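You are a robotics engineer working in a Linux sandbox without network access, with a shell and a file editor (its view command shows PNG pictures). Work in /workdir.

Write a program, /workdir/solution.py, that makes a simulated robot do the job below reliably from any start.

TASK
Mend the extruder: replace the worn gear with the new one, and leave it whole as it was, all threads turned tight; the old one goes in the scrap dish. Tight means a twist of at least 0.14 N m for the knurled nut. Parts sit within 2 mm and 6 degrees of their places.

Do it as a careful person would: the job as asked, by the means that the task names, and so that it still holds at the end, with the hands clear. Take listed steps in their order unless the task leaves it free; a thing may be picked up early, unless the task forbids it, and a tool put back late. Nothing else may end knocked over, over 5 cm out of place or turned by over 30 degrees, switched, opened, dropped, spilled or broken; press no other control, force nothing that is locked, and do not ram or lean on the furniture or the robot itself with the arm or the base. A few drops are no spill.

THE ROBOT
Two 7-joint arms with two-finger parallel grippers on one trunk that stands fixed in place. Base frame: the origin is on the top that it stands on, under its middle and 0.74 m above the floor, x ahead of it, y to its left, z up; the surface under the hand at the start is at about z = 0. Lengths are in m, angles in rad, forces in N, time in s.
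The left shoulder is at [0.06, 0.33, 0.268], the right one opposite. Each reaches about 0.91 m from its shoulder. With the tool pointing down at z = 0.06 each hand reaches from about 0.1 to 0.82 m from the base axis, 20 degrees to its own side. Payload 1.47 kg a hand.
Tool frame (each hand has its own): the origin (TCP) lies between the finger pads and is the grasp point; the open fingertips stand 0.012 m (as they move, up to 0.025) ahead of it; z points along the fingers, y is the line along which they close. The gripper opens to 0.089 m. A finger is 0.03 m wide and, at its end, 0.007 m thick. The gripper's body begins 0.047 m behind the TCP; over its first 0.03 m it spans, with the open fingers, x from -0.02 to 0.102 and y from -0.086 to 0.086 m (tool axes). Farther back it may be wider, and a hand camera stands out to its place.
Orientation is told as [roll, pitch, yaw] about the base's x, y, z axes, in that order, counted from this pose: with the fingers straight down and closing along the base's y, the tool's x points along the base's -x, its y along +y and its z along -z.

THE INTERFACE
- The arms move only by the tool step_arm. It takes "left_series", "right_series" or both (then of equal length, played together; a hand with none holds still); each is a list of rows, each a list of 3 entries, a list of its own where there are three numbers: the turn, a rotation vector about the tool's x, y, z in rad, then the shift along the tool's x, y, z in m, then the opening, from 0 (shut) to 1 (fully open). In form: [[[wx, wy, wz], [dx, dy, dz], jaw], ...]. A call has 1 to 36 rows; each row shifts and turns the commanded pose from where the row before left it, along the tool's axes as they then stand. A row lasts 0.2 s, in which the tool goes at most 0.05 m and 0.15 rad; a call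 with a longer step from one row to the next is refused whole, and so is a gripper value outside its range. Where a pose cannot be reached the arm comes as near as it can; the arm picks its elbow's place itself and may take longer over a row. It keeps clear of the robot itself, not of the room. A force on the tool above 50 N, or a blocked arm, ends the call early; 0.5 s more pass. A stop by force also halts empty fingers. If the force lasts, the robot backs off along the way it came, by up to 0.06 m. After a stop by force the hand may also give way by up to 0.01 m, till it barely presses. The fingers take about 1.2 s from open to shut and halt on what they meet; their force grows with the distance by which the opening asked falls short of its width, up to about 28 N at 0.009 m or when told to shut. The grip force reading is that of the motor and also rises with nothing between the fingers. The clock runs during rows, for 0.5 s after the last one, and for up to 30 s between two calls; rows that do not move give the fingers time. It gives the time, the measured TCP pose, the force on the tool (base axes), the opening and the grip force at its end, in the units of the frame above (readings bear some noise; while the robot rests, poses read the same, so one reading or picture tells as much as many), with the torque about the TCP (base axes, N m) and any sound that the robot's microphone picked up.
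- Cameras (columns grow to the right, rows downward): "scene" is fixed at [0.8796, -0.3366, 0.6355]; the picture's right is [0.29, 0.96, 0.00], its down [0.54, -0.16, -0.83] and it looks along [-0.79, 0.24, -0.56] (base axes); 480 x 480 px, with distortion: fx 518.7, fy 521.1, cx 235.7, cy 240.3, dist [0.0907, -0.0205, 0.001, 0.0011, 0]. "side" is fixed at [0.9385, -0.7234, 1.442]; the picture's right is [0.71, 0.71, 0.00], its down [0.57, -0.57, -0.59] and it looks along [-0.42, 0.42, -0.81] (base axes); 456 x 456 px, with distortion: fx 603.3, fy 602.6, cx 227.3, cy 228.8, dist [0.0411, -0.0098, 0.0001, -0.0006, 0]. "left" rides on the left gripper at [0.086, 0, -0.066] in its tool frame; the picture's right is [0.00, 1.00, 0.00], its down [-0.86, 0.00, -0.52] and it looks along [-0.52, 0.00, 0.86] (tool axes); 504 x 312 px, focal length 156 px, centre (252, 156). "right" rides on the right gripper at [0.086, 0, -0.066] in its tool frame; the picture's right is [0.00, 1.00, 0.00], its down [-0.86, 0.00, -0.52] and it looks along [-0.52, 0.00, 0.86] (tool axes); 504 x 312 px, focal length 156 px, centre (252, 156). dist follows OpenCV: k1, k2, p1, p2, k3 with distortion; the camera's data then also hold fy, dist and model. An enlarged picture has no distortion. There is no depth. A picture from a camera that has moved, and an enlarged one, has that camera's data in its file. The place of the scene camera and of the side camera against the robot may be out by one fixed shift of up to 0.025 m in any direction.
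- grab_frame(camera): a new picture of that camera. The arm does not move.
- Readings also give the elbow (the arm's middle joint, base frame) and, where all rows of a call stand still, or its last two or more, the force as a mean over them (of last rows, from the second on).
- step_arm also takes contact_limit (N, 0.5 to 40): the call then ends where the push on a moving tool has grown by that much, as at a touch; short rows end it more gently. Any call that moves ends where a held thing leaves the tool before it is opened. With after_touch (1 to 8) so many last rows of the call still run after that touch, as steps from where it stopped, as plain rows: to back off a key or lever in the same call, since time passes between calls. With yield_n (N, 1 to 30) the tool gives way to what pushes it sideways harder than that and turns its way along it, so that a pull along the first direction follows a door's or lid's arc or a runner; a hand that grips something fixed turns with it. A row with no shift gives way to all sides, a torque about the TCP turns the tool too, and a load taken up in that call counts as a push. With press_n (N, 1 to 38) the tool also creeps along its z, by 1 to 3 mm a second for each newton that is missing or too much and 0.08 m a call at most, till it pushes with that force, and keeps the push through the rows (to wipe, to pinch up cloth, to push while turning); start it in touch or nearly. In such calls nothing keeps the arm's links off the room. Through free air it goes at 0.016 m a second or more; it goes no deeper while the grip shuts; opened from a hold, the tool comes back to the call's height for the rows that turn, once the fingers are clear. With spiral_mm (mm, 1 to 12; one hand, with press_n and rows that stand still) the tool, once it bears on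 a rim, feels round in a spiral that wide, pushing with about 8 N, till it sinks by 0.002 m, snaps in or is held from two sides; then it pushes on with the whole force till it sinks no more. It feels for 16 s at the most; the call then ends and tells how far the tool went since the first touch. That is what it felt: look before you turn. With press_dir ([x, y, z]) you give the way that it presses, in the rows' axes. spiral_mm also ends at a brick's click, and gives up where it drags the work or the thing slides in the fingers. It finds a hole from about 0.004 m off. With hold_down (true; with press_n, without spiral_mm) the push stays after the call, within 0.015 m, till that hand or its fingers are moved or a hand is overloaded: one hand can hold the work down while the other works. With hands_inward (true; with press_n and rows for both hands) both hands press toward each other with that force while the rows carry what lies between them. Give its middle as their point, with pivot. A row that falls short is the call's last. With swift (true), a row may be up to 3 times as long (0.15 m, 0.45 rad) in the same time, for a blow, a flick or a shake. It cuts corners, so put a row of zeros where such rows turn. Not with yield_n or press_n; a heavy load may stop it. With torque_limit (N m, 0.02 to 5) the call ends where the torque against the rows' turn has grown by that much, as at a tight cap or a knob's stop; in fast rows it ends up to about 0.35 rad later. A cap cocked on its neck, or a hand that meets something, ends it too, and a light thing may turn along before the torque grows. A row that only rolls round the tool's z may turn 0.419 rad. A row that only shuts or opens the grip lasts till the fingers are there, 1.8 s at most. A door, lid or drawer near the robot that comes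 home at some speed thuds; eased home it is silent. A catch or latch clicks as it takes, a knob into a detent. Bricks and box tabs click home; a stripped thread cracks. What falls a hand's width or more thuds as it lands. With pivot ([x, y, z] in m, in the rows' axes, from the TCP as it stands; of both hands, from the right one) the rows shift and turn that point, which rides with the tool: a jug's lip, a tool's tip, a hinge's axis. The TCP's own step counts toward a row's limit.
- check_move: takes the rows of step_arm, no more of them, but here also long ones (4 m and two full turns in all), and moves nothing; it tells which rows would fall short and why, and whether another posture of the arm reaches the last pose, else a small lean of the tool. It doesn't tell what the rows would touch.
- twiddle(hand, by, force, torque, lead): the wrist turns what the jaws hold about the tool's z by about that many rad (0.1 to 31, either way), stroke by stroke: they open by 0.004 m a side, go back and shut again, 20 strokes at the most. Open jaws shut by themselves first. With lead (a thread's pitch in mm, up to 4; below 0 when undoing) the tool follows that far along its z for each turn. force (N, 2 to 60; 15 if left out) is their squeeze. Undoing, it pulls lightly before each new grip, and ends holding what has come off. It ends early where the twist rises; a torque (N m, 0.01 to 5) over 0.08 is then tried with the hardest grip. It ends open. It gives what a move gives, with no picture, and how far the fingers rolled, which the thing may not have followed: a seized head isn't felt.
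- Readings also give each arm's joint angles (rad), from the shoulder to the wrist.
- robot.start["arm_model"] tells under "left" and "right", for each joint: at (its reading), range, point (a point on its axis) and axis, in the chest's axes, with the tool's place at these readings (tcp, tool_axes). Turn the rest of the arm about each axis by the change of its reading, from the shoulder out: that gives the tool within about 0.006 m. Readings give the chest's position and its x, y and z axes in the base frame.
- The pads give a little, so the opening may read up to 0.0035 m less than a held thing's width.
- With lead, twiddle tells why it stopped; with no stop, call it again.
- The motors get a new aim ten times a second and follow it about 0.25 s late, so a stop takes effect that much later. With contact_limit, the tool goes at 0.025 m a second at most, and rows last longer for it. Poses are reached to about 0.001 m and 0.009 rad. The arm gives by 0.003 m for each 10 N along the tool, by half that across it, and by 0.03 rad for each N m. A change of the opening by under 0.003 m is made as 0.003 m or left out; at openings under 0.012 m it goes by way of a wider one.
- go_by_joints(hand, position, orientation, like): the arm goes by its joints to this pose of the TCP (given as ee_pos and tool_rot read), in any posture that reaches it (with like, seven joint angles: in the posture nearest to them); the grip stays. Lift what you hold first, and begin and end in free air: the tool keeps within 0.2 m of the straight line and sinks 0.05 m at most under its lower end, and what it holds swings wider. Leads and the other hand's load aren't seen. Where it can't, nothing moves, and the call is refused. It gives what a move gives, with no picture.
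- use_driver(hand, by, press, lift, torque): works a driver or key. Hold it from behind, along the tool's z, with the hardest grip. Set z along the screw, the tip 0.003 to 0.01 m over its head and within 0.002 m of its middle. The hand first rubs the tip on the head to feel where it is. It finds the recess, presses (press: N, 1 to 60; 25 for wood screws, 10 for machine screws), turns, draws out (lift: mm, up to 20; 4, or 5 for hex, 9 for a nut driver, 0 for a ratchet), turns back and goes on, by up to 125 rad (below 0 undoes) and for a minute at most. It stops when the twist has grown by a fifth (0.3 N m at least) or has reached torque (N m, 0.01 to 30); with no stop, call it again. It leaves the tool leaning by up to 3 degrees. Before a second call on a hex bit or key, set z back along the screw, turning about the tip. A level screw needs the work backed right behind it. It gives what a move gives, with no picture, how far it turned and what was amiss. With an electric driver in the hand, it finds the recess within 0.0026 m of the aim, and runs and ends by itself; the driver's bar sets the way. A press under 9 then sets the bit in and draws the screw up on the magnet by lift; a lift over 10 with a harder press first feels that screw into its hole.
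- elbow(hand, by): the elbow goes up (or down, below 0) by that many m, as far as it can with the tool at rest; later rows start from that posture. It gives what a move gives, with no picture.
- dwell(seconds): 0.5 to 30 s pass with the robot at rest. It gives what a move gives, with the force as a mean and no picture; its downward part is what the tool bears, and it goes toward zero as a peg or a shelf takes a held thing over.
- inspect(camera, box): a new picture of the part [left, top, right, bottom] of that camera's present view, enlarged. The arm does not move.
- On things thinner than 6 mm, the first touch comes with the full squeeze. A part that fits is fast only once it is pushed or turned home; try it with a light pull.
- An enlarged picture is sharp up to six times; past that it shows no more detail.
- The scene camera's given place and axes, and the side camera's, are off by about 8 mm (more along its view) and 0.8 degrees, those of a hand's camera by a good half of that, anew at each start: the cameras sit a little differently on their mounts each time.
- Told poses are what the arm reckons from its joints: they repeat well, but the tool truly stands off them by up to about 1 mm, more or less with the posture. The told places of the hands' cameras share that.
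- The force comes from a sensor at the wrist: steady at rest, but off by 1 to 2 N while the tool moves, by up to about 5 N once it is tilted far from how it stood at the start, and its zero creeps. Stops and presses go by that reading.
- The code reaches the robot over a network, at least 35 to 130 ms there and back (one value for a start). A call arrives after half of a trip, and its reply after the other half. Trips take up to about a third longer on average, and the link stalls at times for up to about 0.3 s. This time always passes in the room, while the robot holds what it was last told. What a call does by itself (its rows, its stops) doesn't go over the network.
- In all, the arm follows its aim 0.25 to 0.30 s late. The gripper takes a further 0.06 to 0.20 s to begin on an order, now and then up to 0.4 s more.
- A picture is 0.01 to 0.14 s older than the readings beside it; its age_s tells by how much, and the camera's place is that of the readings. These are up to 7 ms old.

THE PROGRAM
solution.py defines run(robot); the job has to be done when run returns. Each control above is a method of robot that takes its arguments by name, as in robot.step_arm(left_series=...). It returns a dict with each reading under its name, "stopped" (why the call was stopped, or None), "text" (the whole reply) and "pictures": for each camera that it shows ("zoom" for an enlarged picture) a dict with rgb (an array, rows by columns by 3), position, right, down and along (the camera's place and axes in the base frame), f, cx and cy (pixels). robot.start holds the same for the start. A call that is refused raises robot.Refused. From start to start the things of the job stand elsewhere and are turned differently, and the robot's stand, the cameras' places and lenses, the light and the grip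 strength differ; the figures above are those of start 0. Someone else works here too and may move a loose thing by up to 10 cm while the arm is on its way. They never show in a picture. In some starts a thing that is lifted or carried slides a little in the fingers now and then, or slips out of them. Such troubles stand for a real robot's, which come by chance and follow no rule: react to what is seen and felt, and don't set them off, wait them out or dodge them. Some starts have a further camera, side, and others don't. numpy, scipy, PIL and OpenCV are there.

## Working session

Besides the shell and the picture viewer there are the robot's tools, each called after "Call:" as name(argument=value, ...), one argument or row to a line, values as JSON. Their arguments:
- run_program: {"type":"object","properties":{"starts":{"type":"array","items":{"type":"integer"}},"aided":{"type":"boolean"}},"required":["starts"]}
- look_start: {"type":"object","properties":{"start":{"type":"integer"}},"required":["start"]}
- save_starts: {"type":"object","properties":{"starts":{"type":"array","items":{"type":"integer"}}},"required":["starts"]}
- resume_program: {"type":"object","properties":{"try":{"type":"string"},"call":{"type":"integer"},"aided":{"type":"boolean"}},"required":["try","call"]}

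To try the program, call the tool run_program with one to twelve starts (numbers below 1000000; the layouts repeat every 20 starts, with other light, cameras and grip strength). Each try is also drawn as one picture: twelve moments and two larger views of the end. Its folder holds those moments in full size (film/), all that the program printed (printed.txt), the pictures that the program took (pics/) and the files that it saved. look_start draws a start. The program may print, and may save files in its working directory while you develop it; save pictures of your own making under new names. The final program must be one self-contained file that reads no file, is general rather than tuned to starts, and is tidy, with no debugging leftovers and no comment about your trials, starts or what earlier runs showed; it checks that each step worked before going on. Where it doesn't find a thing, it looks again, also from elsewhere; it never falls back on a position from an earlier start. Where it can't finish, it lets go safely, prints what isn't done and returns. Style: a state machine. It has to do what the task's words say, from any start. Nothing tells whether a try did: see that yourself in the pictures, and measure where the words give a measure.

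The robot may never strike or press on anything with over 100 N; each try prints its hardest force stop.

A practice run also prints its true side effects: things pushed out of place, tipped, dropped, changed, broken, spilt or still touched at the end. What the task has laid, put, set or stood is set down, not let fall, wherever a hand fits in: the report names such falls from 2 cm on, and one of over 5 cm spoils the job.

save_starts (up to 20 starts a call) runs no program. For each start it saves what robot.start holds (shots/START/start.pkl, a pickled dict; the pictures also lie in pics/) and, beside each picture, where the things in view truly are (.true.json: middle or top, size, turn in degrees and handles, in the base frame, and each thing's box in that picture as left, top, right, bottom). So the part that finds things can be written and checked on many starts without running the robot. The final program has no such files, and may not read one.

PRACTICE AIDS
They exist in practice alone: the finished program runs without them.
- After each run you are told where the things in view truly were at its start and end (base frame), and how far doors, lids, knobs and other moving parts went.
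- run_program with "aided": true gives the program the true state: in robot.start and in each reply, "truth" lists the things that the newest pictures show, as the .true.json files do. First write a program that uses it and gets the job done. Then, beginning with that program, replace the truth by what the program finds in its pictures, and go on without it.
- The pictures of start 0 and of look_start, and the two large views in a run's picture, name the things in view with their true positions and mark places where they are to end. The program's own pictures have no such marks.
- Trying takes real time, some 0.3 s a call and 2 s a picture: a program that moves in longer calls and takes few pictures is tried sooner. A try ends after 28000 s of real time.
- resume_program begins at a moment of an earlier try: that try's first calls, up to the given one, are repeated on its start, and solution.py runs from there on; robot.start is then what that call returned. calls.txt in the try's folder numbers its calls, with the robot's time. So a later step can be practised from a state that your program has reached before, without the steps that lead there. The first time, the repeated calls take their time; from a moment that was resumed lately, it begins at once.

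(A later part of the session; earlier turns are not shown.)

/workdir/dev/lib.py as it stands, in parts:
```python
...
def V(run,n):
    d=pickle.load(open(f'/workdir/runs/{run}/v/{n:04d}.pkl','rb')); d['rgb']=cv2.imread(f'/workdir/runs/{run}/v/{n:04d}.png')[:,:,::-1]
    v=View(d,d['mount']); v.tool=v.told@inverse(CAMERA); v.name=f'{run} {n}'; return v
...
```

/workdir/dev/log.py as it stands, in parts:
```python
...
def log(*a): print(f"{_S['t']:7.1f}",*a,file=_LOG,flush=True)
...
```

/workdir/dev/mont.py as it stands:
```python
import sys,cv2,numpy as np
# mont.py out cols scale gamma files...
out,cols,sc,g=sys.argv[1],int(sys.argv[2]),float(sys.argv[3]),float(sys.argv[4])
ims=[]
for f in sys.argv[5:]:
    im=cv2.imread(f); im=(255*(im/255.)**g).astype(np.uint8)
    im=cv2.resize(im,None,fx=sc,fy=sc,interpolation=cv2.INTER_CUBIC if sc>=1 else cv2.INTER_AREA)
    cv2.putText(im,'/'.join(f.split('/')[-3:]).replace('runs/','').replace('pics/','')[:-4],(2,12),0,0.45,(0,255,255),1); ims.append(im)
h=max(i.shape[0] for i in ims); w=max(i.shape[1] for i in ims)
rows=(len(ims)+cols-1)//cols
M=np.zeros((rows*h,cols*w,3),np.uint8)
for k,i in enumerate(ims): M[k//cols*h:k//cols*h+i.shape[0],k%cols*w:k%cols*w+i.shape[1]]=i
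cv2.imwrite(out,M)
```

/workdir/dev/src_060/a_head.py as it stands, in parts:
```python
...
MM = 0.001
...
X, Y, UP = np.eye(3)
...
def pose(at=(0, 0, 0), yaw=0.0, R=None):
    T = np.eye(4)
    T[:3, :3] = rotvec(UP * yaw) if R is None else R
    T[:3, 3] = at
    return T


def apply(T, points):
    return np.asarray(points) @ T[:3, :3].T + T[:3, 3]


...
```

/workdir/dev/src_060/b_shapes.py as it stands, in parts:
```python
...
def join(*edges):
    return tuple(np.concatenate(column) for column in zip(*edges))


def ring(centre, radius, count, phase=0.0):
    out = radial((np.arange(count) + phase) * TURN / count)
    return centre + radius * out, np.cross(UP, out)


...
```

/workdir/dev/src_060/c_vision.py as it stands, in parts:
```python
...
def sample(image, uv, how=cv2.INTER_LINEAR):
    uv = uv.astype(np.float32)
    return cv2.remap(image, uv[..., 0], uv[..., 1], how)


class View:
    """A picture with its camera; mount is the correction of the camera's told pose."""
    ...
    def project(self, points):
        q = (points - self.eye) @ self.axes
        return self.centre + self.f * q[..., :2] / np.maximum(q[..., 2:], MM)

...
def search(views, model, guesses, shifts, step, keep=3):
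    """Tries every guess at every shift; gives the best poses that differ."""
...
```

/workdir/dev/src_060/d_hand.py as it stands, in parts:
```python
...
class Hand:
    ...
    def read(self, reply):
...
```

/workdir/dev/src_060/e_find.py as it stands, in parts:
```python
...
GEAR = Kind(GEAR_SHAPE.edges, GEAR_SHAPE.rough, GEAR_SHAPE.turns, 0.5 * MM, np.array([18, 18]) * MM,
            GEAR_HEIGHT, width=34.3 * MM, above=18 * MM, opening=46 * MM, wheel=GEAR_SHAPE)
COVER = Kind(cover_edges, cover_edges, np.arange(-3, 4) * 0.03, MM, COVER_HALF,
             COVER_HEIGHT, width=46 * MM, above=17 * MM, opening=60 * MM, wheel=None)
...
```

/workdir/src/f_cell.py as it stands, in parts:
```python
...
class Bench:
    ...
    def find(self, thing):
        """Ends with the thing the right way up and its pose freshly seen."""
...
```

Call:
run_program(
  starts=[101,102,103,104,105,107,108,109,110,111,112,113],
)

```text
start 101: the program ran to its end; ended at 701 s after 540 calls; force stops 0; side effects: none; picture: runs/060_start101/film.png
truly, at the start (base frame, m): extruder middle [0.214, -0.116, 0.045], turned 52.0 degrees; new gear middle [0.313, 0.089, 0.015], turned 116.0 degrees; extruder cover middle [0.217, -0.113, 0.08], turned 52.0 degrees; knurled nut middle [0.194, -0.142, 0.09], turned 52.0 degrees; knurled nut middle [0.239, -0.084, 0.09], turned 52.0 degrees; worn gear middle [0.22, -0.108, 0.067], turned 52.0 degrees; scrap dish top [0.242, 0.044, 0.01], turned -54.0 degrees; scrap dish middle [0.242, 0.044, 0.017], turned 126.0 degrees; parts board middle [0.264, 0.064, 0.009], turned 116.0 degrees
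truly, at the end (base frame, m): extruder middle [0.214, -0.113, 0.045], turned 54.0 degrees; new gear middle [0.22, -0.105, 0.067], turned -20.0 degrees; extruder cover middle [0.217, -0.109, 0.08], turned 54.0 degrees; knurled nut middle [0.195, -0.14, 0.09], turned 92.0 degrees; knurled nut middle [0.238, -0.08, 0.09], turned 56.0 degrees; worn gear middle [0.24, 0.043, 0.019], turned 163.0 degrees; scrap dish top [0.242, 0.044, 0.01], turned -54.0 degrees; scrap dish middle [0.242, 0.044, 0.017], turned 126.0 degrees; parts board middle [0.264, 0.064, 0.009], turned 116.0 degrees
The extruder is mended.

start 102: the program ran to its end; ended at 729 s after 541 calls; force stops 0; side effects: none; picture: runs/060_start102/film.png
truly, at the start (base frame, m): extruder middle [0.281, -0.217, 0.045], turned 120.0 degrees; new gear middle [0.33, 0.055, 0.015], turned -75.0 degrees; extruder cover middle [0.279, -0.214, 0.08], turned 120.0 degrees; knurled nut middle [0.297, -0.246, 0.09], turned 120.0 degrees; knurled nut middle [0.26, -0.182, 0.09], turned 120.0 degrees; worn gear middle [0.276, -0.209, 0.067], turned 120.0 degrees; scrap dish top [0.258, 0.008, 0.01], turned 8.0 degrees; parts board middle [0.303, 0.05, 0.009], turned 103.0 degrees; scrap dish middle [0.258, 0.008, 0.017], turned -172.0 degrees
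truly, at the end (base frame, m): extruder middle [0.281, -0.211, 0.045], turned 120.0 degrees; new gear middle [0.276, -0.203, 0.067], turned -117.0 degrees; extruder cover middle [0.279, -0.207, 0.08], turned 120.0 degrees; knurled nut middle [0.298, -0.24, 0.09], turned 74.0 degrees; knurled nut middle [0.26, -0.176, 0.09], turned -15.0 degrees; worn gear middle [0.256, 0.009, 0.019], turned 139.0 degrees; scrap dish top [0.258, 0.008, 0.01], turned 8.0 degrees; scrap dish middle [0.258, 0.008, 0.017], turned -172.0 degrees; parts board middle [0.303, 0.05, 0.009], turned 103.0 degrees
The extruder is mended.

start 103: the program ran to its end; ended at 711 s after 526 calls; force stops 0; side effects: none; picture: runs/060_start103/film.png
truly, at the start (base frame, m): extruder middle [0.381, -0.181, 0.045], turned 105.0 degrees; new gear middle [0.389, 0.016, 0.015], turned -85.0 degrees; extruder cover middle [0.38, -0.177, 0.08], turned 105.0 degrees; knurled nut middle [0.389, -0.213, 0.09], turned 105.0 degrees; knurled nut middle [0.37, -0.141, 0.09], turned 105.0 degrees; worn gear middle [0.378, -0.171, 0.067], turned 105.0 degrees; scrap dish top [0.264, 0.047, 0.01], turned -112.0 degrees; parts board middle [0.305, 0.03, 0.009], turned 68.0 degrees; scrap dish middle [0.264, 0.047, 0.017], turned 68.0 degrees
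truly, at the end (base frame, m): extruder middle [0.38, -0.18, 0.045], turned 106.0 degrees; new gear middle [0.378, -0.171, 0.067], turned -29.0 degrees; extruder cover middle [0.38, -0.177, 0.08], turned 106.0 degrees; knurled nut middle [0.389, -0.212, 0.09], turned 101.0 degrees; knurled nut middle [0.369, -0.141, 0.09], turned -1.0 degrees; worn gear middle [0.264, 0.047, 0.019], turned 29.0 degrees; scrap dish top [0.264, 0.047, 0.01], turned -112.0 degrees; scrap dish middle [0.264, 0.047, 0.017], turned 68.0 degrees; parts board middle [0.305, 0.03, 0.009], turned 68.0 degrees; orange t-shirt middle [0.285, 0.466, 0.026], its own corners (two of the hem, then the upper outer ends) [[0.374, 0.419, 0.002], [0.257, 0.537, 0.002], [0.238, 0.515, 0.016], [0.308, 0.392, 0.001]], the middle of its top edge [0.177, 0.53, 0.008], 20% lying open
The extruder is mended.

start 104: the program ran to its end; ended at 757 s after 536 calls; force stops 0; side effects: none; picture: runs/060_start104/film.png
truly, at the start (base frame, m): extruder middle [0.362, -0.019, 0.045], turned 176.0 degrees; new gear middle [0.307, 0.194, 0.009], turned 108.0 degrees; extruder cover middle [0.358, -0.018, 0.08], turned 176.0 degrees; knurled nut middle [0.395, -0.021, 0.09], turned 176.0 degrees; knurled nut middle [0.322, -0.016, 0.09], turned 176.0 degrees; worn gear middle [0.352, -0.018, 0.067], turned 176.0 degrees; scrap dish top [0.196, 0.152, 0.01], turned -81.0 degrees; parts board middle [0.209, 0.195, 0.009], turned 135.0 degrees; scrap dish middle [0.196, 0.152, 0.017], turned 99.0 degrees
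truly, at the end (base frame, m): extruder middle [0.362, -0.021, 0.045], turned 177.0 degrees; new gear middle [0.352, -0.02, 0.067], turned 43.0 degrees; extruder cover middle [0.357, -0.021, 0.08], turned 177.0 degrees; knurled nut middle [0.394, -0.023, 0.09], turned -93.0 degrees; knurled nut middle [0.321, -0.018, 0.09], turned -113.0 degrees; worn gear middle [0.197, 0.152, 0.019], turned 144.0 degrees; scrap dish top [0.196, 0.152, 0.01], turned -81.0 degrees; scrap dish middle [0.196, 0.152, 0.017], turned 99.0 degrees; parts board middle [0.209, 0.195, 0.009], turned 135.0 degrees
The extruder is mended.

start 105: the program ran to its end; ended at 720 s after 543 calls; force stops 0; side effects: none; picture: runs/060_start105/film.png
truly, at the start (base frame, m): extruder middle [0.262, -0.18, 0.045], turned 39.0 degrees; new gear middle [0.301, 0.043, 0.015], turned -18.0 degrees; extruder cover middle [0.265, -0.177, 0.08], turned 39.0 degrees; knurled nut middle [0.236, -0.2, 0.09], turned 39.0 degrees; knurled nut middle [0.293, -0.154, 0.09], turned 39.0 degrees; worn gear middle [0.269, -0.173, 0.067], turned 39.0 degrees; scrap dish top [0.212, 0.022, 0.01], turned 148.0 degrees; parts board middle [0.239, 0.011, 0.009], turned 114.0 degrees; scrap dish middle [0.212, 0.022, 0.017], turned -32.0 degrees
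truly, at the end (base frame, m): extruder middle [0.262, -0.178, 0.045], turned 37.0 degrees; new gear middle [0.269, -0.172, 0.067], turned -14.0 degrees; extruder cover middle [0.265, -0.176, 0.08], turned 37.0 degrees; knurled nut middle [0.235, -0.198, 0.09], turned 33.0 degrees; knurled nut middle [0.294, -0.153, 0.09], turned 4.0 degrees; worn gear middle [0.213, 0.022, 0.019], turned 105.0 degrees; scrap dish top [0.212, 0.022, 0.01], turned 148.0 degrees; scrap dish middle [0.212, 0.022, 0.017], turned -32.0 degrees; parts board middle [0.239, 0.011, 0.009], turned 114.0 degrees
The extruder is mended.

start 107: the program ran to its end; ended at 700 s after 512 calls; force stops 0; side effects: none; picture: runs/060_start107/film.png
truly, at the start (base frame, m): extruder middle [0.423, -0.081, 0.045], turned 111.0 degrees; new gear middle [0.384, 0.174, 0.015], turned 91.0 degrees; extruder cover middle [0.421, -0.077, 0.08], turned 111.0 degrees; knurled nut middle [0.434, -0.112, 0.09], turned 111.0 degrees; knurled nut middle [0.408, -0.042, 0.09], turned 111.0 degrees; worn gear middle [0.419, -0.071, 0.067], turned 111.0 degrees; scrap dish top [0.238, 0.119, 0.01], turned -123.0 degrees; parts board middle [0.329, 0.174, 0.009], turned 91.0 degrees; scrap dish middle [0.238, 0.119, 0.017], turned 57.0 degrees
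truly, at the end (base frame, m): extruder middle [0.422, -0.081, 0.045], turned 110.0 degrees; new gear middle [0.418, -0.071, 0.067], turned 144.0 degrees; extruder cover middle [0.421, -0.077, 0.08], turned 110.0 degrees; knurled nut middle [0.433, -0.112, 0.09], turned -151.0 degrees; knurled nut middle [0.408, -0.042, 0.09], turned 161.0 degrees; worn gear middle [0.238, 0.118, 0.019], turned 109.0 degrees; scrap dish top [0.237, 0.119, 0.01], turned -123.0 degrees; scrap dish middle [0.237, 0.119, 0.017], turned 57.0 degrees; orange t-shirt middle [0.335, 0.566, 0.026], its own corners (two of the hem, then the upper outer ends) [[0.424, 0.519, 0.002], [0.307, 0.637, 0.002], [0.288, 0.615, 0.016], [0.358, 0.492, 0.001]], the middle of its top edge [0.227, 0.63, 0.008], 20% lying open; parts board middle [0.329, 0.174, 0.009], turned 91.0 degrees
The extruder is mended.

start 108: the program ran to its end; ended at 938 s after 673 calls; force stops 0; side effects: none; picture: runs/060_start108/film.png
truly, at the start (base frame, m): extruder middle [0.356, -0.181, 0.045], turned 61.0 degrees; new gear middle [0.444, 0.119, 0.015], turned -150.0 degrees; extruder cover middle [0.358, -0.177, 0.08], turned 61.0 degrees; knurled nut middle [0.34, -0.21, 0.09], turned 61.0 degrees; knurled nut middle [0.376, -0.145, 0.09], turned 61.0 degrees; worn gear middle [0.36, -0.172, 0.067], turned 61.0 degrees; scrap dish top [0.329, 0.038, 0.01], turned 84.0 degrees; scrap dish middle [0.329, 0.038, 0.017], turned -96.0 degrees; parts board middle [0.361, 0.097, 0.009], turned 108.0 degrees
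truly, at the end (base frame, m): extruder middle [0.353, -0.176, 0.045], turned 64.0 degrees; new gear middle [0.357, -0.167, 0.067], turned 126.0 degrees; extruder cover middle [0.354, -0.172, 0.08], turned 65.0 degrees; knurled nut middle [0.338, -0.206, 0.09], turned 52.0 degrees; knurled nut middle [0.37, -0.139, 0.09], turned 153.0 degrees; worn gear middle [0.328, 0.038, 0.019], turned 133.0 degrees; scrap dish top [0.329, 0.038, 0.01], turned 84.0 degrees; scrap dish middle [0.329, 0.038, 0.017], turned -96.0 degrees; parts board middle [0.361, 0.097, 0.009], turned 108.0 degrees
fit_cover: stopped in row 15 (left hand): the held thing left the tool; the commanded pose is now the measured one
fit_cover: the cover does not stand between the fingers
fit_cover: the cover does not stand between the fingers
fit_cover: the cover lay hemmed in
The extruder is mended.

start 109: the program ran to its end; ended at 731 s after 562 calls; force stops 0; side effects: none; picture: runs/060_start109/film.png
truly, at the start (base frame, m): extruder middle [0.345, -0.126, 0.045], turned 106.0 degrees; new gear middle [0.474, 0.128, 0.015], turned -137.0 degrees; extruder cover middle [0.344, -0.122, 0.08], turned 106.0 degrees; knurled nut middle [0.354, -0.158, 0.09], turned 106.0 degrees; knurled nut middle [0.333, -0.087, 0.09], turned 106.0 degrees; worn gear middle [0.342, -0.116, 0.067], turned 106.0 degrees; scrap dish top [0.302, 0.133, 0.01], turned 97.0 degrees; scrap dish middle [0.302, 0.133, 0.017], turned -83.0 degrees; parts board middle [0.393, 0.165, 0.009], turned 83.0 degrees
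truly, at the end (base frame, m): extruder middle [0.346, -0.129, 0.045], turned 105.0 degrees; new gear middle [0.344, -0.119, 0.067], turned -77.0 degrees; extruder cover middle [0.345, -0.124, 0.08], turned 105.0 degrees; knurled nut middle [0.355, -0.161, 0.09], turned 14.0 degrees; knurled nut middle [0.336, -0.089, 0.09], turned 7.0 degrees; worn gear middle [0.302, 0.133, 0.019], turned 58.0 degrees; scrap dish top [0.302, 0.133, 0.01], turned 97.0 degrees; scrap dish middle [0.302, 0.133, 0.017], turned -83.0 degrees; orange t-shirt middle [0.385, 0.566, 0.026], its own corners (two of the hem, then the upper outer ends) [[0.474, 0.519, 0.002], [0.357, 0.637, 0.002], [0.338, 0.615, 0.016], [0.408, 0.492, 0.001]], the middle of its top edge [0.277, 0.63, 0.008], 20% lying open; parts board middle [0.393, 0.165, 0.009], turned 83.0 degrees
fit_cover: stopped in row 1 (right hand): the held thing left the tool; the commanded pose is now the measured one
The extruder is mended.

start 110: the program ran to its end; ended at 727 s after 513 calls; force stops 0; side effects: none; picture: runs/060_start110/film.png
truly, at the start (base frame, m): extruder middle [0.4, -0.118, 0.045], turned 32.0 degrees; new gear middle [0.407, 0.12, 0.015], turned 144.0 degrees; extruder cover middle [0.403, -0.116, 0.08], turned 32.0 degrees; knurled nut middle [0.372, -0.136, 0.09], turned 32.0 degrees; knurled nut middle [0.435, -0.097, 0.09], turned 32.0 degrees; worn gear middle [0.408, -0.113, 0.067], turned 32.0 degrees; scrap dish top [0.282, 0.12, 0.009], turned 134.0 degrees; scrap dish middle [0.282, 0.121, 0.016], turned -46.0 degrees; parts board middle [0.33, 0.077, 0.009], turned 118.0 degrees
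truly, at the end (base frame, m): extruder middle [0.399, -0.118, 0.045], turned 33.0 degrees; new gear middle [0.407, -0.113, 0.067], turned 121.0 degrees; extruder cover middle [0.403, -0.116, 0.08], turned 33.0 degrees; knurled nut middle [0.371, -0.136, 0.09], turned 10.0 degrees; knurled nut middle [0.433, -0.096, 0.09], turned 122.0 degrees; worn gear middle [0.282, 0.15, 0.015], turned 82.0 degrees; scrap dish top [0.287, 0.132, 0.008], turned 122.0 degrees; scrap dish middle [0.287, 0.133, 0.015], turned -58.0 degrees; parts board middle [0.331, 0.077, 0.009], turned 118.0 degrees; orange t-shirt middle [0.335, 0.516, 0.026], its own corners (two of the hem, then the upper outer ends) [[0.424, 0.469, 0.002], [0.307, 0.587, 0.002], [0.288, 0.565, 0.016], [0.358, 0.442, 0.001]], the middle of its top edge [0.227, 0.58, 0.008], 20% lying open
The extruder is mended.

start 111: the program ran to its end; ended at 724 s after 536 calls; force stops 0; side effects: none; picture: runs/060_start111/film.png
truly, at the start (base frame, m): extruder middle [0.34, -0.141, 0.045], turned 8.0 degrees; new gear middle [0.351, 0.049, 0.015], turned -104.0 degrees; extruder cover middle [0.344, -0.14, 0.08], turned 8.0 degrees; knurled nut middle [0.307, -0.145, 0.09], turned 8.0 degrees; knurled nut middle [0.381, -0.135, 0.09], turned 8.0 degrees; worn gear middle [0.35, -0.139, 0.067], turned 8.0 degrees; scrap dish top [0.244, 0.023, 0.01], turned -96.0 degrees; parts board middle [0.309, 0.009, 0.009], turned 71.0 degrees; scrap dish middle [0.244, 0.023, 0.017], turned 84.0 degrees
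truly, at the end (base frame, m): extruder middle [0.34, -0.14, 0.045], turned 6.0 degrees; new gear middle [0.351, -0.139, 0.067], turned -51.0 degrees; extruder cover middle [0.344, -0.14, 0.08], turned 6.0 degrees; knurled nut middle [0.308, -0.143, 0.09], turned -24.0 degrees; knurled nut middle [0.381, -0.136, 0.09], turned 68.0 degrees; worn gear middle [0.242, 0.024, 0.019], turned -51.0 degrees; scrap dish top [0.244, 0.023, 0.01], turned -96.0 degrees; scrap dish middle [0.244, 0.023, 0.017], turned 84.0 degrees; parts board middle [0.309, 0.009, 0.009], turned 71.0 degrees
The extruder is mended.

start 112: the program ran to its end; ended at 1373 s after 647 calls; force stops 0; side effects: none; picture: runs/060_start112/film.png
truly, at the start (base frame, m): extruder middle [0.363, -0.046, 0.045], turned 91.0 degrees; new gear middle [0.44, 0.177, 0.009], turned 28.0 degrees; extruder cover middle [0.363, -0.042, 0.08], turned 91.0 degrees; knurled nut middle [0.364, -0.079, 0.09], turned 91.0 degrees; knurled nut middle [0.362, -0.005, 0.09], turned 91.0 degrees; worn gear middle [0.363, -0.036, 0.067], turned 91.0 degrees; scrap dish top [0.338, 0.105, 0.01], turned 54.0 degrees; parts board middle [0.371, 0.113, 0.009], turned 73.0 degrees; scrap dish middle [0.338, 0.105, 0.017], turned -126.0 degrees
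truly, at the end (base frame, m): extruder middle [0.363, -0.049, 0.045], turned 90.0 degrees; new gear middle [0.44, 0.177, 0.009], turned 28.0 degrees; extruder cover middle [0.426, -0.279, 0.004], turned 1.0 degrees; knurled nut middle [0.41, -0.185, 0.007], turned 178.0 degrees; knurled nut middle [0.261, 0.02, 0.007], turned 48.0 degrees; worn gear middle [0.338, 0.104, 0.019], turned 104.0 degrees; scrap dish top [0.338, 0.105, 0.01], turned 54.0 degrees; orange t-shirt middle [0.335, 0.566, 0.026], its own corners (two of the hem, then the upper outer ends) [[0.424, 0.519, 0.002], [0.307, 0.637, 0.002], [0.288, 0.615, 0.016], [0.358, 0.492, 0.001]], the middle of its top edge [0.227, 0.63, 0.008], 20% lying open
the new gear is nowhere to be seen
Not done: fitting the new gear, putting the cover back, putting the nuts back, tightening the nuts, the last check

start 113: the program ran to its end; ended at 731 s after 532 calls; force stops 0; side effects: none; picture: runs/060_start113/film.png
truly, at the start (base frame, m): extruder middle [0.246, -0.132, 0.045], turned 128.0 degrees; new gear middle [0.375, 0.055, 0.015], turned -104.0 degrees; extruder cover middle [0.244, -0.129, 0.08], turned 128.0 degrees; knurled nut middle [0.267, -0.158, 0.09], turned 128.0 degrees; knurled nut middle [0.221, -0.1, 0.09], turned 128.0 degrees; worn gear middle [0.24, -0.124, 0.067], turned 128.0 degrees; scrap dish top [0.316, 0.043, 0.01], turned 174.0 degrees; scrap dish middle [0.315, 0.043, 0.017], turned -6.0 degrees; parts board middle [0.308, 0.11, 0.009], turned 63.0 degrees
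truly, at the end (base frame, m): extruder middle [0.245, -0.13, 0.045], turned 130.0 degrees; new gear middle [0.239, -0.122, 0.067], turned -146.0 degrees; extruder cover middle [0.243, -0.127, 0.08], turned 130.0 degrees; knurled nut middle [0.267, -0.155, 0.09], turned -136.0 degrees; knurled nut middle [0.219, -0.099, 0.09], turned -120.0 degrees; worn gear middle [0.276, 0.025, 0.015], turned 128.0 degrees; scrap dish top [0.292, 0.039, 0.008], turned 161.0 degrees; scrap dish middle [0.292, 0.038, 0.015], turned -19.0 degrees; parts board middle [0.308, 0.11, 0.009], turned 63.0 degrees
fit_cover: stopped in row 4 (left hand): the held thing left the tool; the commanded pose is now the measured one
The extruder is mended.
```

```bash
cd /workdir && grep -n "STATE\|HUNT" runs/060_start112/log.txt | cut -c1-100; grep -n "patch blue" runs/060_start112/log.txt | head; awk '/STATE fit_gear/{f=1} f' runs/060_start112/log.txt | grep -v "  z \[" | sed 's/  */ /g' | cut -c1-130 | head -70
```

```text
3:    0.0 STATE survey 0 min elbow x 0.0641
18:    4.2 STATE calibrate 0 min elbow x -0.0092
57:   46.3 STATE undo_nut 0 min elbow x -0.0092
108:  162.9 STATE park_nut 0 min elbow x -0.0092
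119:  175.5 STATE undo_nut 1 min elbow x -0.0092
184:  280.1 STATE park_nut 1 min elbow x -0.0092
195:  289.8 STATE park_cover 0 min elbow x -0.0092
219:  314.4 STATE scrap_gear 0 min elbow x -0.0092
250:  361.8 STATE scrap_gear 0 min elbow x -0.0092
257:  364.7 STATE fit_gear 0 min elbow x -0.0092
258:  364.7   HUNT new gear [0.3685 0.1101 0.006 ]
321:  512.9   HUNT new gear [0.441  0.1765 0.0151]
735: 1371.1 STATE let_go 0 min elbow x -0.0092
736: 1371.1 STATE withdraw 0 min elbow x -0.0092
12:    0.0    patch blue v0 q0.97 [375.26 123.99   6.  ] yaw 163.5 tilt [0. 0.]
13:    0.0    patch blue v0 q0.66 [403.23 111.14   6.  ] yaw 163.3 tilt [0. 0.]
14:    0.0    patch blue v0 q0.99 [368.51 110.07   6.  ] yaw 163.2 tilt [0. 0.]
15:    0.0    patch blue v0 q0.96 [362.76 118.49   6.  ] yaw 163.3 tilt [0. 0.]
 364.7 STATE fit_gear 0 min elbow x -0.0092
 364.7 HUNT new gear [0.3685 0.1101 0.006 ]
 366.5 . r [367.7 110.5 198.7] y-2.18 wr-0.10 q3 0.47 ex0.15 F [ 0.4 0.3 -0.5] Tz 0.0 w 0.0393 
 366.5 detect GEAR v58 q0.77 [338.56 104.01 29.11] yaw 8.6 tilt [0.2 0.8]
 366.5 accept new gear v58 False q0.77 [338.56 104.01 29.11] yaw 8.6 tilt [0.2 0.8]
 366.5 detect GEAR v59 q0.89 [439.82 176.93 19.65] yaw 6.9 tilt [-2.3 2. ]
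 366.5 accept new gear v59 False q0.89 [439.82 176.93 19.65] yaw 6.9 tilt [-2.3 2. ]
 372.7 . r [441. 177.4 145.6] y2.07 wr-2.04 q3 0.10 ex0.20 F [ 0.3 0.1 -0.2] Tz 0.0 w 0.0393 
 376.4 . r [440.5 177.1 145.1] y-2.21 wr-0.17 q3 0.45 ex0.23 F [ 0.5 -0.1 -0.6] Tz 0.0 w 0.0393 
 380.1 . r [440. 177.6 145.1] y-0.21 wr1.69 q3 0.81 ex0.26 F [ 0.3 0.1 -0.4] Tz 0.01 w 0.0393 
 380.1 accept new gear v61 False q0.86 [440.63 177. 17.65] yaw -3.5 tilt [-0.2 0.1]
 394.1 . r [386.7 9.3 144. ] y-0.33 wr1.83 q3 1.05 ex0.15 F [ 0. 0.4 -0.8] Tz 0.01 w 0.0393 
 397.9 . r [387.3 11.2 146.3] y-2.34 wr-0.10 q3 0.77 ex0.14 F [ 0.2 -0.1 -0.3] Tz 0.0 w 0.0393 
 401.7 . r [386.9 9.9 144.5] y1.95 wr-2.06 q3 0.57 ex0.13 F [ 0.6 -0.1 -0.6] Tz 0.01 w 0.0393 
 401.7 accept new gear v64 False q0.21 [391.04 6.63 11.74] yaw 177.3 tilt [-0.1 36.1]
 413.1 . r [348.4 10.1 144.9] y2.01 wr-2.02 q3 0.61 ex0.10 F [ 0.5 0.1 -0.4] Tz 0.01 w 0.0393 
 416.8 . r [349.8 10.6 145.2] y-2.27 wr-0.02 q3 0.64 ex0.11 F [ 0.1 0.2 -0.2] Tz 0.01 w 0.0393 
 420.6 . r [348.6 10. 145.2] y-0.28 wr1.98 q3 0.67 ex0.10 F [ 0.2 0. -0.2] Tz 0.0 w 0.0393 
 420.6 accept new gear v67 False q0.28 [363.83 2.2 14.98] yaw 168.6 tilt [-0.3 36.5]
 435.1 . r [249.5 110.2 200.8] y-1.98 wr-0.04 q3 0.74 ex0.10 F [ 0.2 0. -0.3] Tz 0.01 w 0.0393 
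 435.1 detect GEAR v70 q0.21 [324.68 130.9 16.57] yaw -3.1 tilt [ 30.5 -16.6]
 435.1 accept new gear v70 False q0.21 [324.68 130.9 16.57] yaw -3.1 tilt [ 30.5 -16.6]
 435.1 detect GEAR v71 q0.27 [261. 21.37 16.92] yaw 5.8 tilt [ 0.2 -0.3]
 435.1 accept new gear v71 False q0.27 [261. 21.37 16.92] yaw 5.8 tilt [ 0.2 -0.3]
 443.1 . r [346.4 9.7 144.3] y2.01 wr-2.01 q3 0.53 ex0.10 F [ 0. 0.3 -0.3] Tz 0.01 w 0.0393 
 446.9 . r [347. 10.1 145.8] y-2.27 wr-0.01 q3 0.55 ex0.10 F [ 0. 0.3 -0.3] Tz 0.0 w 0.0393 
 450.6 . r [347.1 10.7 145.2] y-0.27 wr1.98 q3 0.58 ex0.10 F [ 0.1 0.2 -0.3] Tz 0.0 w 0.0393 
 450.6 accept new gear v73 False q0.23 [361.51 -5.48 22.97] yaw 164.9 tilt [ 0.2 -51.1]
 466.0 . r [368.9 -10.4 199. ] y-2.34 wr0.03 q3 0.55 ex0.08 F [ 0.1 0. -0.4] Tz 0.0 w 0.0393 
 466.0 detect GEAR v76 q0.26 [361.24 91.18 89.36] yaw 7.4 tilt [-19.4 -29.2]
 466.0 accept new gear v76 False q0.26 [361.24 91.18 89.36] yaw 7.4 tilt [-19.4 -29.2]
 466.0 detect GEAR v77 q0.23 [365.55 -62.36 71.37] yaw 29.9 tilt [49.8 28.3]
 466.0 detect GEAR v78 q0.26 [337.82 -89.06 11.56] yaw 29.8 tilt [49.8 28.3]
 466.0 detect GEAR v79 q0.27 [408.25 -38.65 77.57] yaw -48.1 tilt [ 44.2 -26.2]
 478.9 . r [370.5 229.7 199.3] y-2.08 wr-0.18 q3 0.57 ex0.21 F [ 0.5 0.3 -0.3] Tz 0.01 w 0.0393 
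 478.9 detect GEAR v81 q0.91 [440.12 178.66 20.73] yaw 6.9 tilt [0.3 0.6]
 478.9 accept new gear v81 False q0.91 [440.12 178.66 20.73] yaw 6.9 tilt [0.3 0.6]
 484.7 . r [440.8 178.7 145. ] y2.07 wr-2.07 q3 0.19 ex0.21 F [ 0.1 0. -0.3] Tz 0.01 w 0.0393 
 488.4 . r [440.3 179.1 144.7] y-2.21 wr-0.19 q3 0.52 ex0.23 F [ 0.1 0. -0.4] Tz 0.01 w 0.0393 
 492.1 . r [440.8 178.9 145.1] y-0.22 wr1.67 q3 0.87 ex0.27 F [ 0.3 0. -0.2] Tz 0.01 w 0.0393 
 492.1 accept new gear v83 False q0.88 [440.61 177.02 17.72] yaw -3.5 tilt [-0.4 0.4]
 509.1 . r [489.1 110.2 199.6] y-2.34 wr-0.17 q3 0.53 ex0.23 F [ 0.1 0. -0.5] Tz 0.0 w 0.0393 
 509.1 detect GEAR v86 q0.89 [441. 176.5 19.08] yaw 7.0 tilt [0.5 0.2]
 509.1 accept new gear v86 True q0.89 [441. 176.5 19.08] yaw 7.0 tilt [0.5 0.2]
 512.9 . r [442. 175.8 146. ] y-2.15 wr-0.15 q3 0.58 ex0.24 F [-0.2 0.1 -0.4] Tz 0.01 w 0.0393 
 512.9 accept new gear v87 False q0.93 [440.92 177.51 19.21] yaw 7.0 tilt [0.2 0.6]
 512.9 HUNT new gear [0.441 0.1765 0.0151]
 514.1 . r [440.3 176. 199.2] y-2.21 wr-0.18 q3 0.58 ex0.23 F [ 0.3 0.2 -0.5] Tz 0.01 w 0.0393 
 514.1 detect GEAR v89 q0.91 [440.83 177.45 19.43] yaw 7.0 tilt [0.6 0.8]
 514.1 accept new gear v89 False q0.91 [440.83 177.45 19.43] yaw 7.0 tilt [0.6 0.8]
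 520.3 . r [440.9 178.4 144.1] y2.07 wr-2.08 q3 0.20 ex0.21 F [ 0.2 -0.2 -0.4] Tz 0.01 w 0.0393 
 524.0 . r [440.7 178.1 145.7] y-2.22 wr-0.21 q3 0.56 ex0.24 F [-0.1 -0.5 -0.4] Tz 0.02 w 0.0393 
 527.7 . r [441.2 178. 145. ] y-0.21 wr1.65 q3 0.90 ex0.27 F [ 0.2 -0.2 -0.1] Tz 0.01 w 0.0393 
 527.7 accept new gear v91 False q0.88 [440.7 176.89 17.58] yaw -3.6 tilt [-0.3 0.3]
 542.2 . r [373.4 114.5 144.8] y-0.19 wr1.61 q3 1.07 ex0.24 F [ 0.1 0. -0.4] Tz 0.0 w 0.0393 
 545.9 . r [373.4 115. 144.5] y-2.18 wr-0.21 q3 0.69 ex0.20 F [ 0.2 0. -0.6] Tz 0.0 w 0.0393 
 549.6 . r [373.2 114.6 144.7] y2.10 wr-2.12 q3 0.40 ex0.17 F [-0.1 -0.2 -0.9] Tz 0.01 w 0.0393 
 549.6 accept new gear v94 False q0.24 [370. 110.21 23.1 ] yaw 3.0 tilt [ 0.3 -1.4]
 564.9 . r [531.1 146.5 199.1] y-2.35 wr-0.18 q3 0.57 ex0.27 F [-0.2 -0.1 -0.6] Tz 0.0 w 0.0393 
 569.1 . r [462. 92.3 145.4] y1.96 wr-2.10 q3 0.29 ex0.20 F [ 0.1 -0.3 -0.5] Tz 0.0 w 0.0393 
 572.9 . r [462. 92.5 145.6] y-2.33 wr-0.23 q3 0.64 ex0.23 F [ 0. -0.3 -0.6] Tz 0.0 w 0.0393 
 576.8 . r [462.1 92.1 145.7] y-0.33 wr1.61 q3 1.02 ex0.27 F [ 0. -0.3 -0.6] Tz 0.0 w 0.0393 
 576.8 accept new gear v98 False q0.23 [448.8 88.36 20.03] yaw -6.7 tilt [-51.7 10.2]
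 592.0 . r [321.6 176.8 199. ] y-2.05 wr-0.23 q3 0.77 ex0.19 F [ 0. 0. -0.4] Tz 0.01 w 0.0393 
 592.0 detect GEAR v101 q0.76 [338.47 104.95 29.55] yaw 8.6 tilt [-0. 0.8]
 592.0 accept new gear v101 False q0.76 [338.47 104.95 29.55] yaw 8.6 tilt [-0. 0.8]
 592.0 detect GEAR v102 q0.31 [328.21 138.05 17.45] yaw -112.6 tilt [-18.8 30.6]
 597.7 . r [441.1 56.2 199.9] y-2.35 wr-0.16 q3 0.71 ex0.19 F [ 0.2 -0.2 -0.2] Tz 0.0 w 0.0393 
 597.7 detect GEAR v104 q0.22 [459.35 90.46 35.03] yaw -14.6 tilt [ 47.4 -25.2]
 597.7 detect GEAR v105 q0.30 [379.22 99.06 27.52] yaw -55.4 tilt [ 31.5 -13.4]
```

View /workdir/runs/060_start112/film.png

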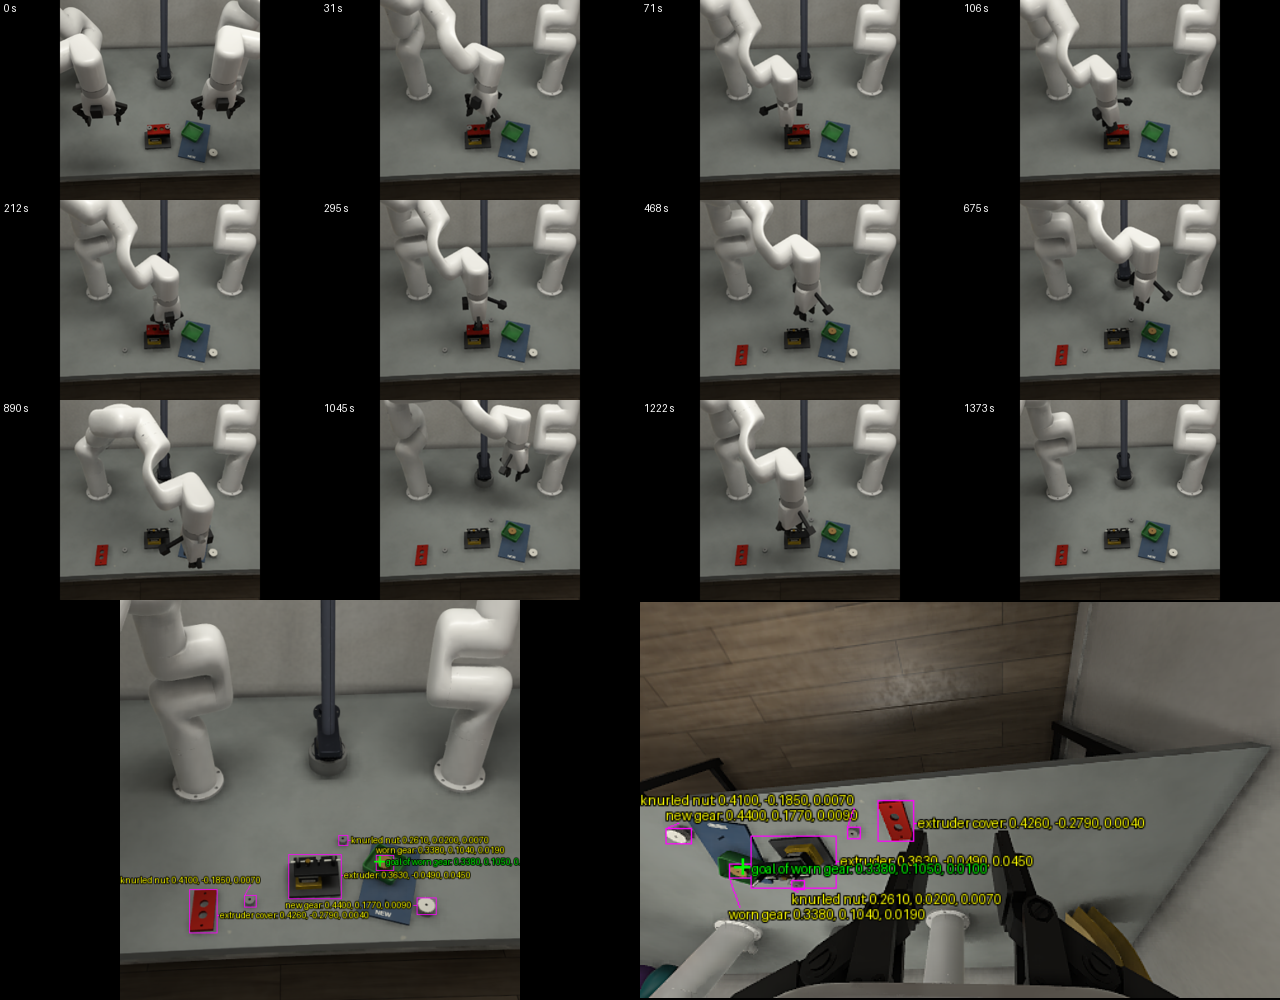

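```bash
cd /workdir && R=runs/060_start112/v; python3 dev/mont.py dev/m.png 3 0.8 1 $R/0057.png $R/0058.png $R/0059.png $R/0061.png $R/0086.png $R/0087.png
```

```text
(no output)
```

View /workdir/dev/m.png

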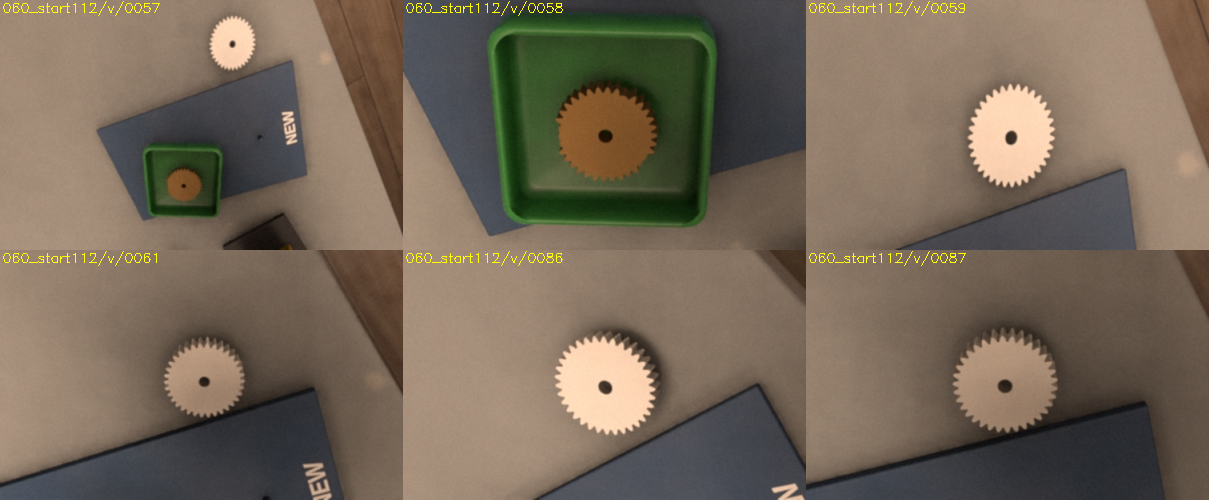

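```bash
cd /workdir && cat dev/lib.py | head -40; cat > dev/t19.py <<'E'
import re,glob,pickle,sys,os
exec(''.join(open(f).read() for f in sorted(glob.glob('/workdir/src/[a-g]_*.py'))))
np.set_printoptions(precision=2,suppress=True,linewidth=200)
def load(run,n):
    d=pickle.load(open(f'{run}/v/{n:04d}.pkl','rb')); d['rgb']=cv2.imread(f'{run}/v/{n:04d}.png')[:,:,::-1]
    return View(d,d['mount'])
rows=[]
for run in sorted(glob.glob('runs/0[3-6]*')):
    if not os.path.exists(run+'/log.txt') or not os.path.exists(run+'/v/0001.pkl'): continue
    L=open(run+'/log.txt').read()
    res={'new gear':[], 'worn gear':[], 'cover':[]}
    for m in re.finditer(r'accept (new gear|worn gear|cover) v(\d+) (True|False) q([\d.]+) \[([^\]]*)\] yaw ([-\d.]+)',L):
        name,n,ok,q,p,yaw=m.groups()
        if float(q)<0.7: continue
        try: v=load(run,int(n))
        except Exception as e: continue
        kind=COVER if name=='cover' else GEAR
        T=pose(np.array(p.split(),float)*MM,np.radians(float(yaw)))
        points = apply(T, ring(-UP * 3 * MM, 0.75, 24)[0] * (*kind.half, 1))
        c=np.median(sample(v.rgb, v.project(points)[None])[0], axis=0)
        res[name].append(c)
    # table colour
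    cast=None
    m=re.search(r'patch red v(\d+)',L[L.find('STATE calibrate'):])
    if m:
        v=load(run,int(m.group(1))); px=v.rgb.reshape(-1,3); px=px[(px.min(1)>50)&(px.max(1)<250)]
        cast=np.exp(np.median(np.log(px/px.mean(1,keepdims=True)),0))
    if cast is None or not res['new gear']: continue
    f=lambda k:np.array([c[0]/max(c[2],1) for c in res[k]])
    g=f('new gear'); w=f('worn gear'); c=f('cover')
    if not len(w) or not len(c): continue
    rows.append((cast[0]/cast[2],cast[1]/cast[2],g[g<1.8].min(initial=9),g[g<1.8].max(initial=0),w.min(),c.min(),run))
for r in sorted(rows): print(np.array(r[:-1]),r[-1])
E
python3 dev/t19.py > /tmp/casts.txt; wc -l /tmp/casts.txt; head -12 /tmp/casts.txt; echo ...; tail -14 /tmp/casts.txt
```

```text
import glob,pickle,time,json,sys
for _f in sorted(glob.glob('/workdir/src/[a-e]_*.py')): exec(compile(open(_f).read(),_f,'exec'))
np.set_printoptions(precision=4,suppress=True,linewidth=200)
_fix=pickle.load(open('/workdir/dev/cal0.pkl','rb'))[0]; M0=pose(_fix[3:6],R=rotvec(_fix[:3]))
def L(f,M=None):
    pic=pickle.load(open('/workdir/runs/'+f+'.pkl','rb')); v=View(pic,M0 if M is None else M); v.tool=pic.get('tool'); v.name=f; return v
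def draw(view,model,T,sc=1.2,tag=''):
    im=cv2.resize(np.clip(255*(view.rgb/255)**0.7,0,255).astype(np.uint8)[:,:,::-1],None,fx=sc,fy=sc,interpolation=cv2.INTER_CUBIC)
    if model is not None:
        m=view.match(model,T,1.5); e=m.misfit(T)[0]
        for uv,col in ((view.outline(model,T)[1],(255,0,255)),(view.project(apply(T,m.points[abs(e)<0.8])),(0,255,0))):
            for u in uv:
                if abs(u).max()<5000: cv2.circle(im,tuple(int(x) for x in np.round(((u+0.5)*sc-0.5)*16)),14,col,-1,cv2.LINE_AA,4)
    cv2.putText(im,getattr(view,'name','')+' '+tag,(2,12),0,0.45,(0,255,255),1)
    return im
def sheet(ims,cols,out='/workdir/dev/m.png'):
    h=max(i.shape[0] for i in ims); w=max(i.shape[1] for i in ims); rows=(len(ims)+cols-1)//cols
    M=np.zeros((rows*h,cols*w,3),np.uint8)
    for k,i in enumerate(ims): M[k//cols*h:k//cols*h+i.shape[0],k%cols*w:k%cols*w+i.shape[1]]=i
    cv2.imwrite(out,M)
def ps(T): return f"{np.round(place(T)*1000,2)} yaw {np.degrees(heading(T)):.2f} tilt {np.round(np.degrees(T[:2,2]),2)}"
def V(run,n):
    d=pickle.load(open(f'/workdir/runs/{run}/v/{n:04d}.pkl','rb')); d['rgb']=cv2.imread(f'/workdir/runs/{run}/v/{n:04d}.png')[:,:,::-1]
    v=View(d,d['mount']); v.tool=v.told@inverse(CAMERA); v.name=f'{run} {n}'; return v
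def axis(T): return f"c {np.round(apply(T,(0,0,-0.005))*1000,1)} tilt {np.degrees(tilt(T)):.0f} dir {np.degrees(np.arctan2(T[1,2],T[0,2])):.0f}"
73 /tmp/casts.txt
[0.88 0.98 0.91 0.94 1.98 5.5 ] runs/043_start36
[0.88 0.91 0.93 0.97 1.89 5.38] runs/048_start72
[0.91 0.95 0.95 0.97 2.12 6.65] runs/048_start62
[0.93 0.99 0.99 1.01 2.1  7.05] runs/053_start84
[0.94 0.99 0.99 1.06 2.32 6.32] runs/047_start46
[0.95 0.97 1.01 1.04 2.18 6.6 ] runs/043_start25
[0.95 0.99 1.01 1.06 2.12 5.85] runs/053_start85
[0.97 0.99 0.98 1.03 2.18 6.25] runs/047_start42
[0.97 1.   1.04 1.04 2.19 6.9 ] runs/043_start21
[0.97 0.98 1.02 1.04 2.22 7.59] runs/058_start95
[0.97 1.03 1.02 1.04 2.31 6.67] runs/047_start51
[0.98 1.03 1.02 1.04 2.25 7.54] runs/058_start92
...
[1.1  1.07 1.11 1.16 2.51 9.93] runs/043_start34
[ 1.13  1.09  1.16  1.24  3.03 10.56] runs/043_start39
[ 1.13  1.1   1.18  1.22  2.65 10.66] runs/047_start53
[1.13 1.09 1.13 1.18 2.67 9.93] runs/053_start82
[ 1.13  1.1   1.18  1.21  2.53 11.89] runs/060_start107
[1.14 1.12 1.14 1.19 2.53 8.19] runs/048_start55
[1.14 1.12 1.19 1.2  2.78 1.18] runs/060_start108
[ 1.15  1.09  1.19  1.22  2.63 10.29] runs/060_start104
[ 1.16  1.11  1.18  1.21  2.88 12.18] runs/047_start40
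[ 1.17  1.1   1.2   1.23  2.74 10.83] runs/043_start31
[ 1.21  1.11  1.2   1.26  2.8  10.54] runs/058_start100
[1.23 1.13 1.25 1.32 2.78 7.85] runs/047_start43
[ 1.24  1.14  1.25  1.3   3.23 12.7 ] runs/058_start94
[ 1.38  1.17  1.4   1.47  3.26 15.15] runs/060_start112
```

```bash
cd /workdir && ls runs/060_start112/pics | head -12; cat runs/060_start112/pics/$(ls runs/060_start112/pics | grep json | head -1); ls shots | wc -l; ls shots/0 shots/0/pics | head -20
```

```text
000_left.json
000_left.png
000_right.json
000_right.png
000_scene.json
000_scene.png
000_side.json
000_side.png
001_left.json
001_left.png
002_right.json
002_right.png
{"position": [0.3529, 0.1473, 0.329], "right": [-0.0003, 1.0, -0.0019], "down": [0.8557, 0.0013, 0.5174], "along": [0.5174, -0.0014, -0.8557], "f": 155.6, "cx": 252.0, "cy": 156.0, "age_s": 0.016}23
shots/0:
pics
start.pkl

shots/0/pics:
000_left.json
000_left.png
000_left.true.json
000_right.json
000_right.png
000_right.true.json
000_scene.json
000_scene.png
000_scene.true.json
000_side.json
000_side.png
000_side.true.json
```

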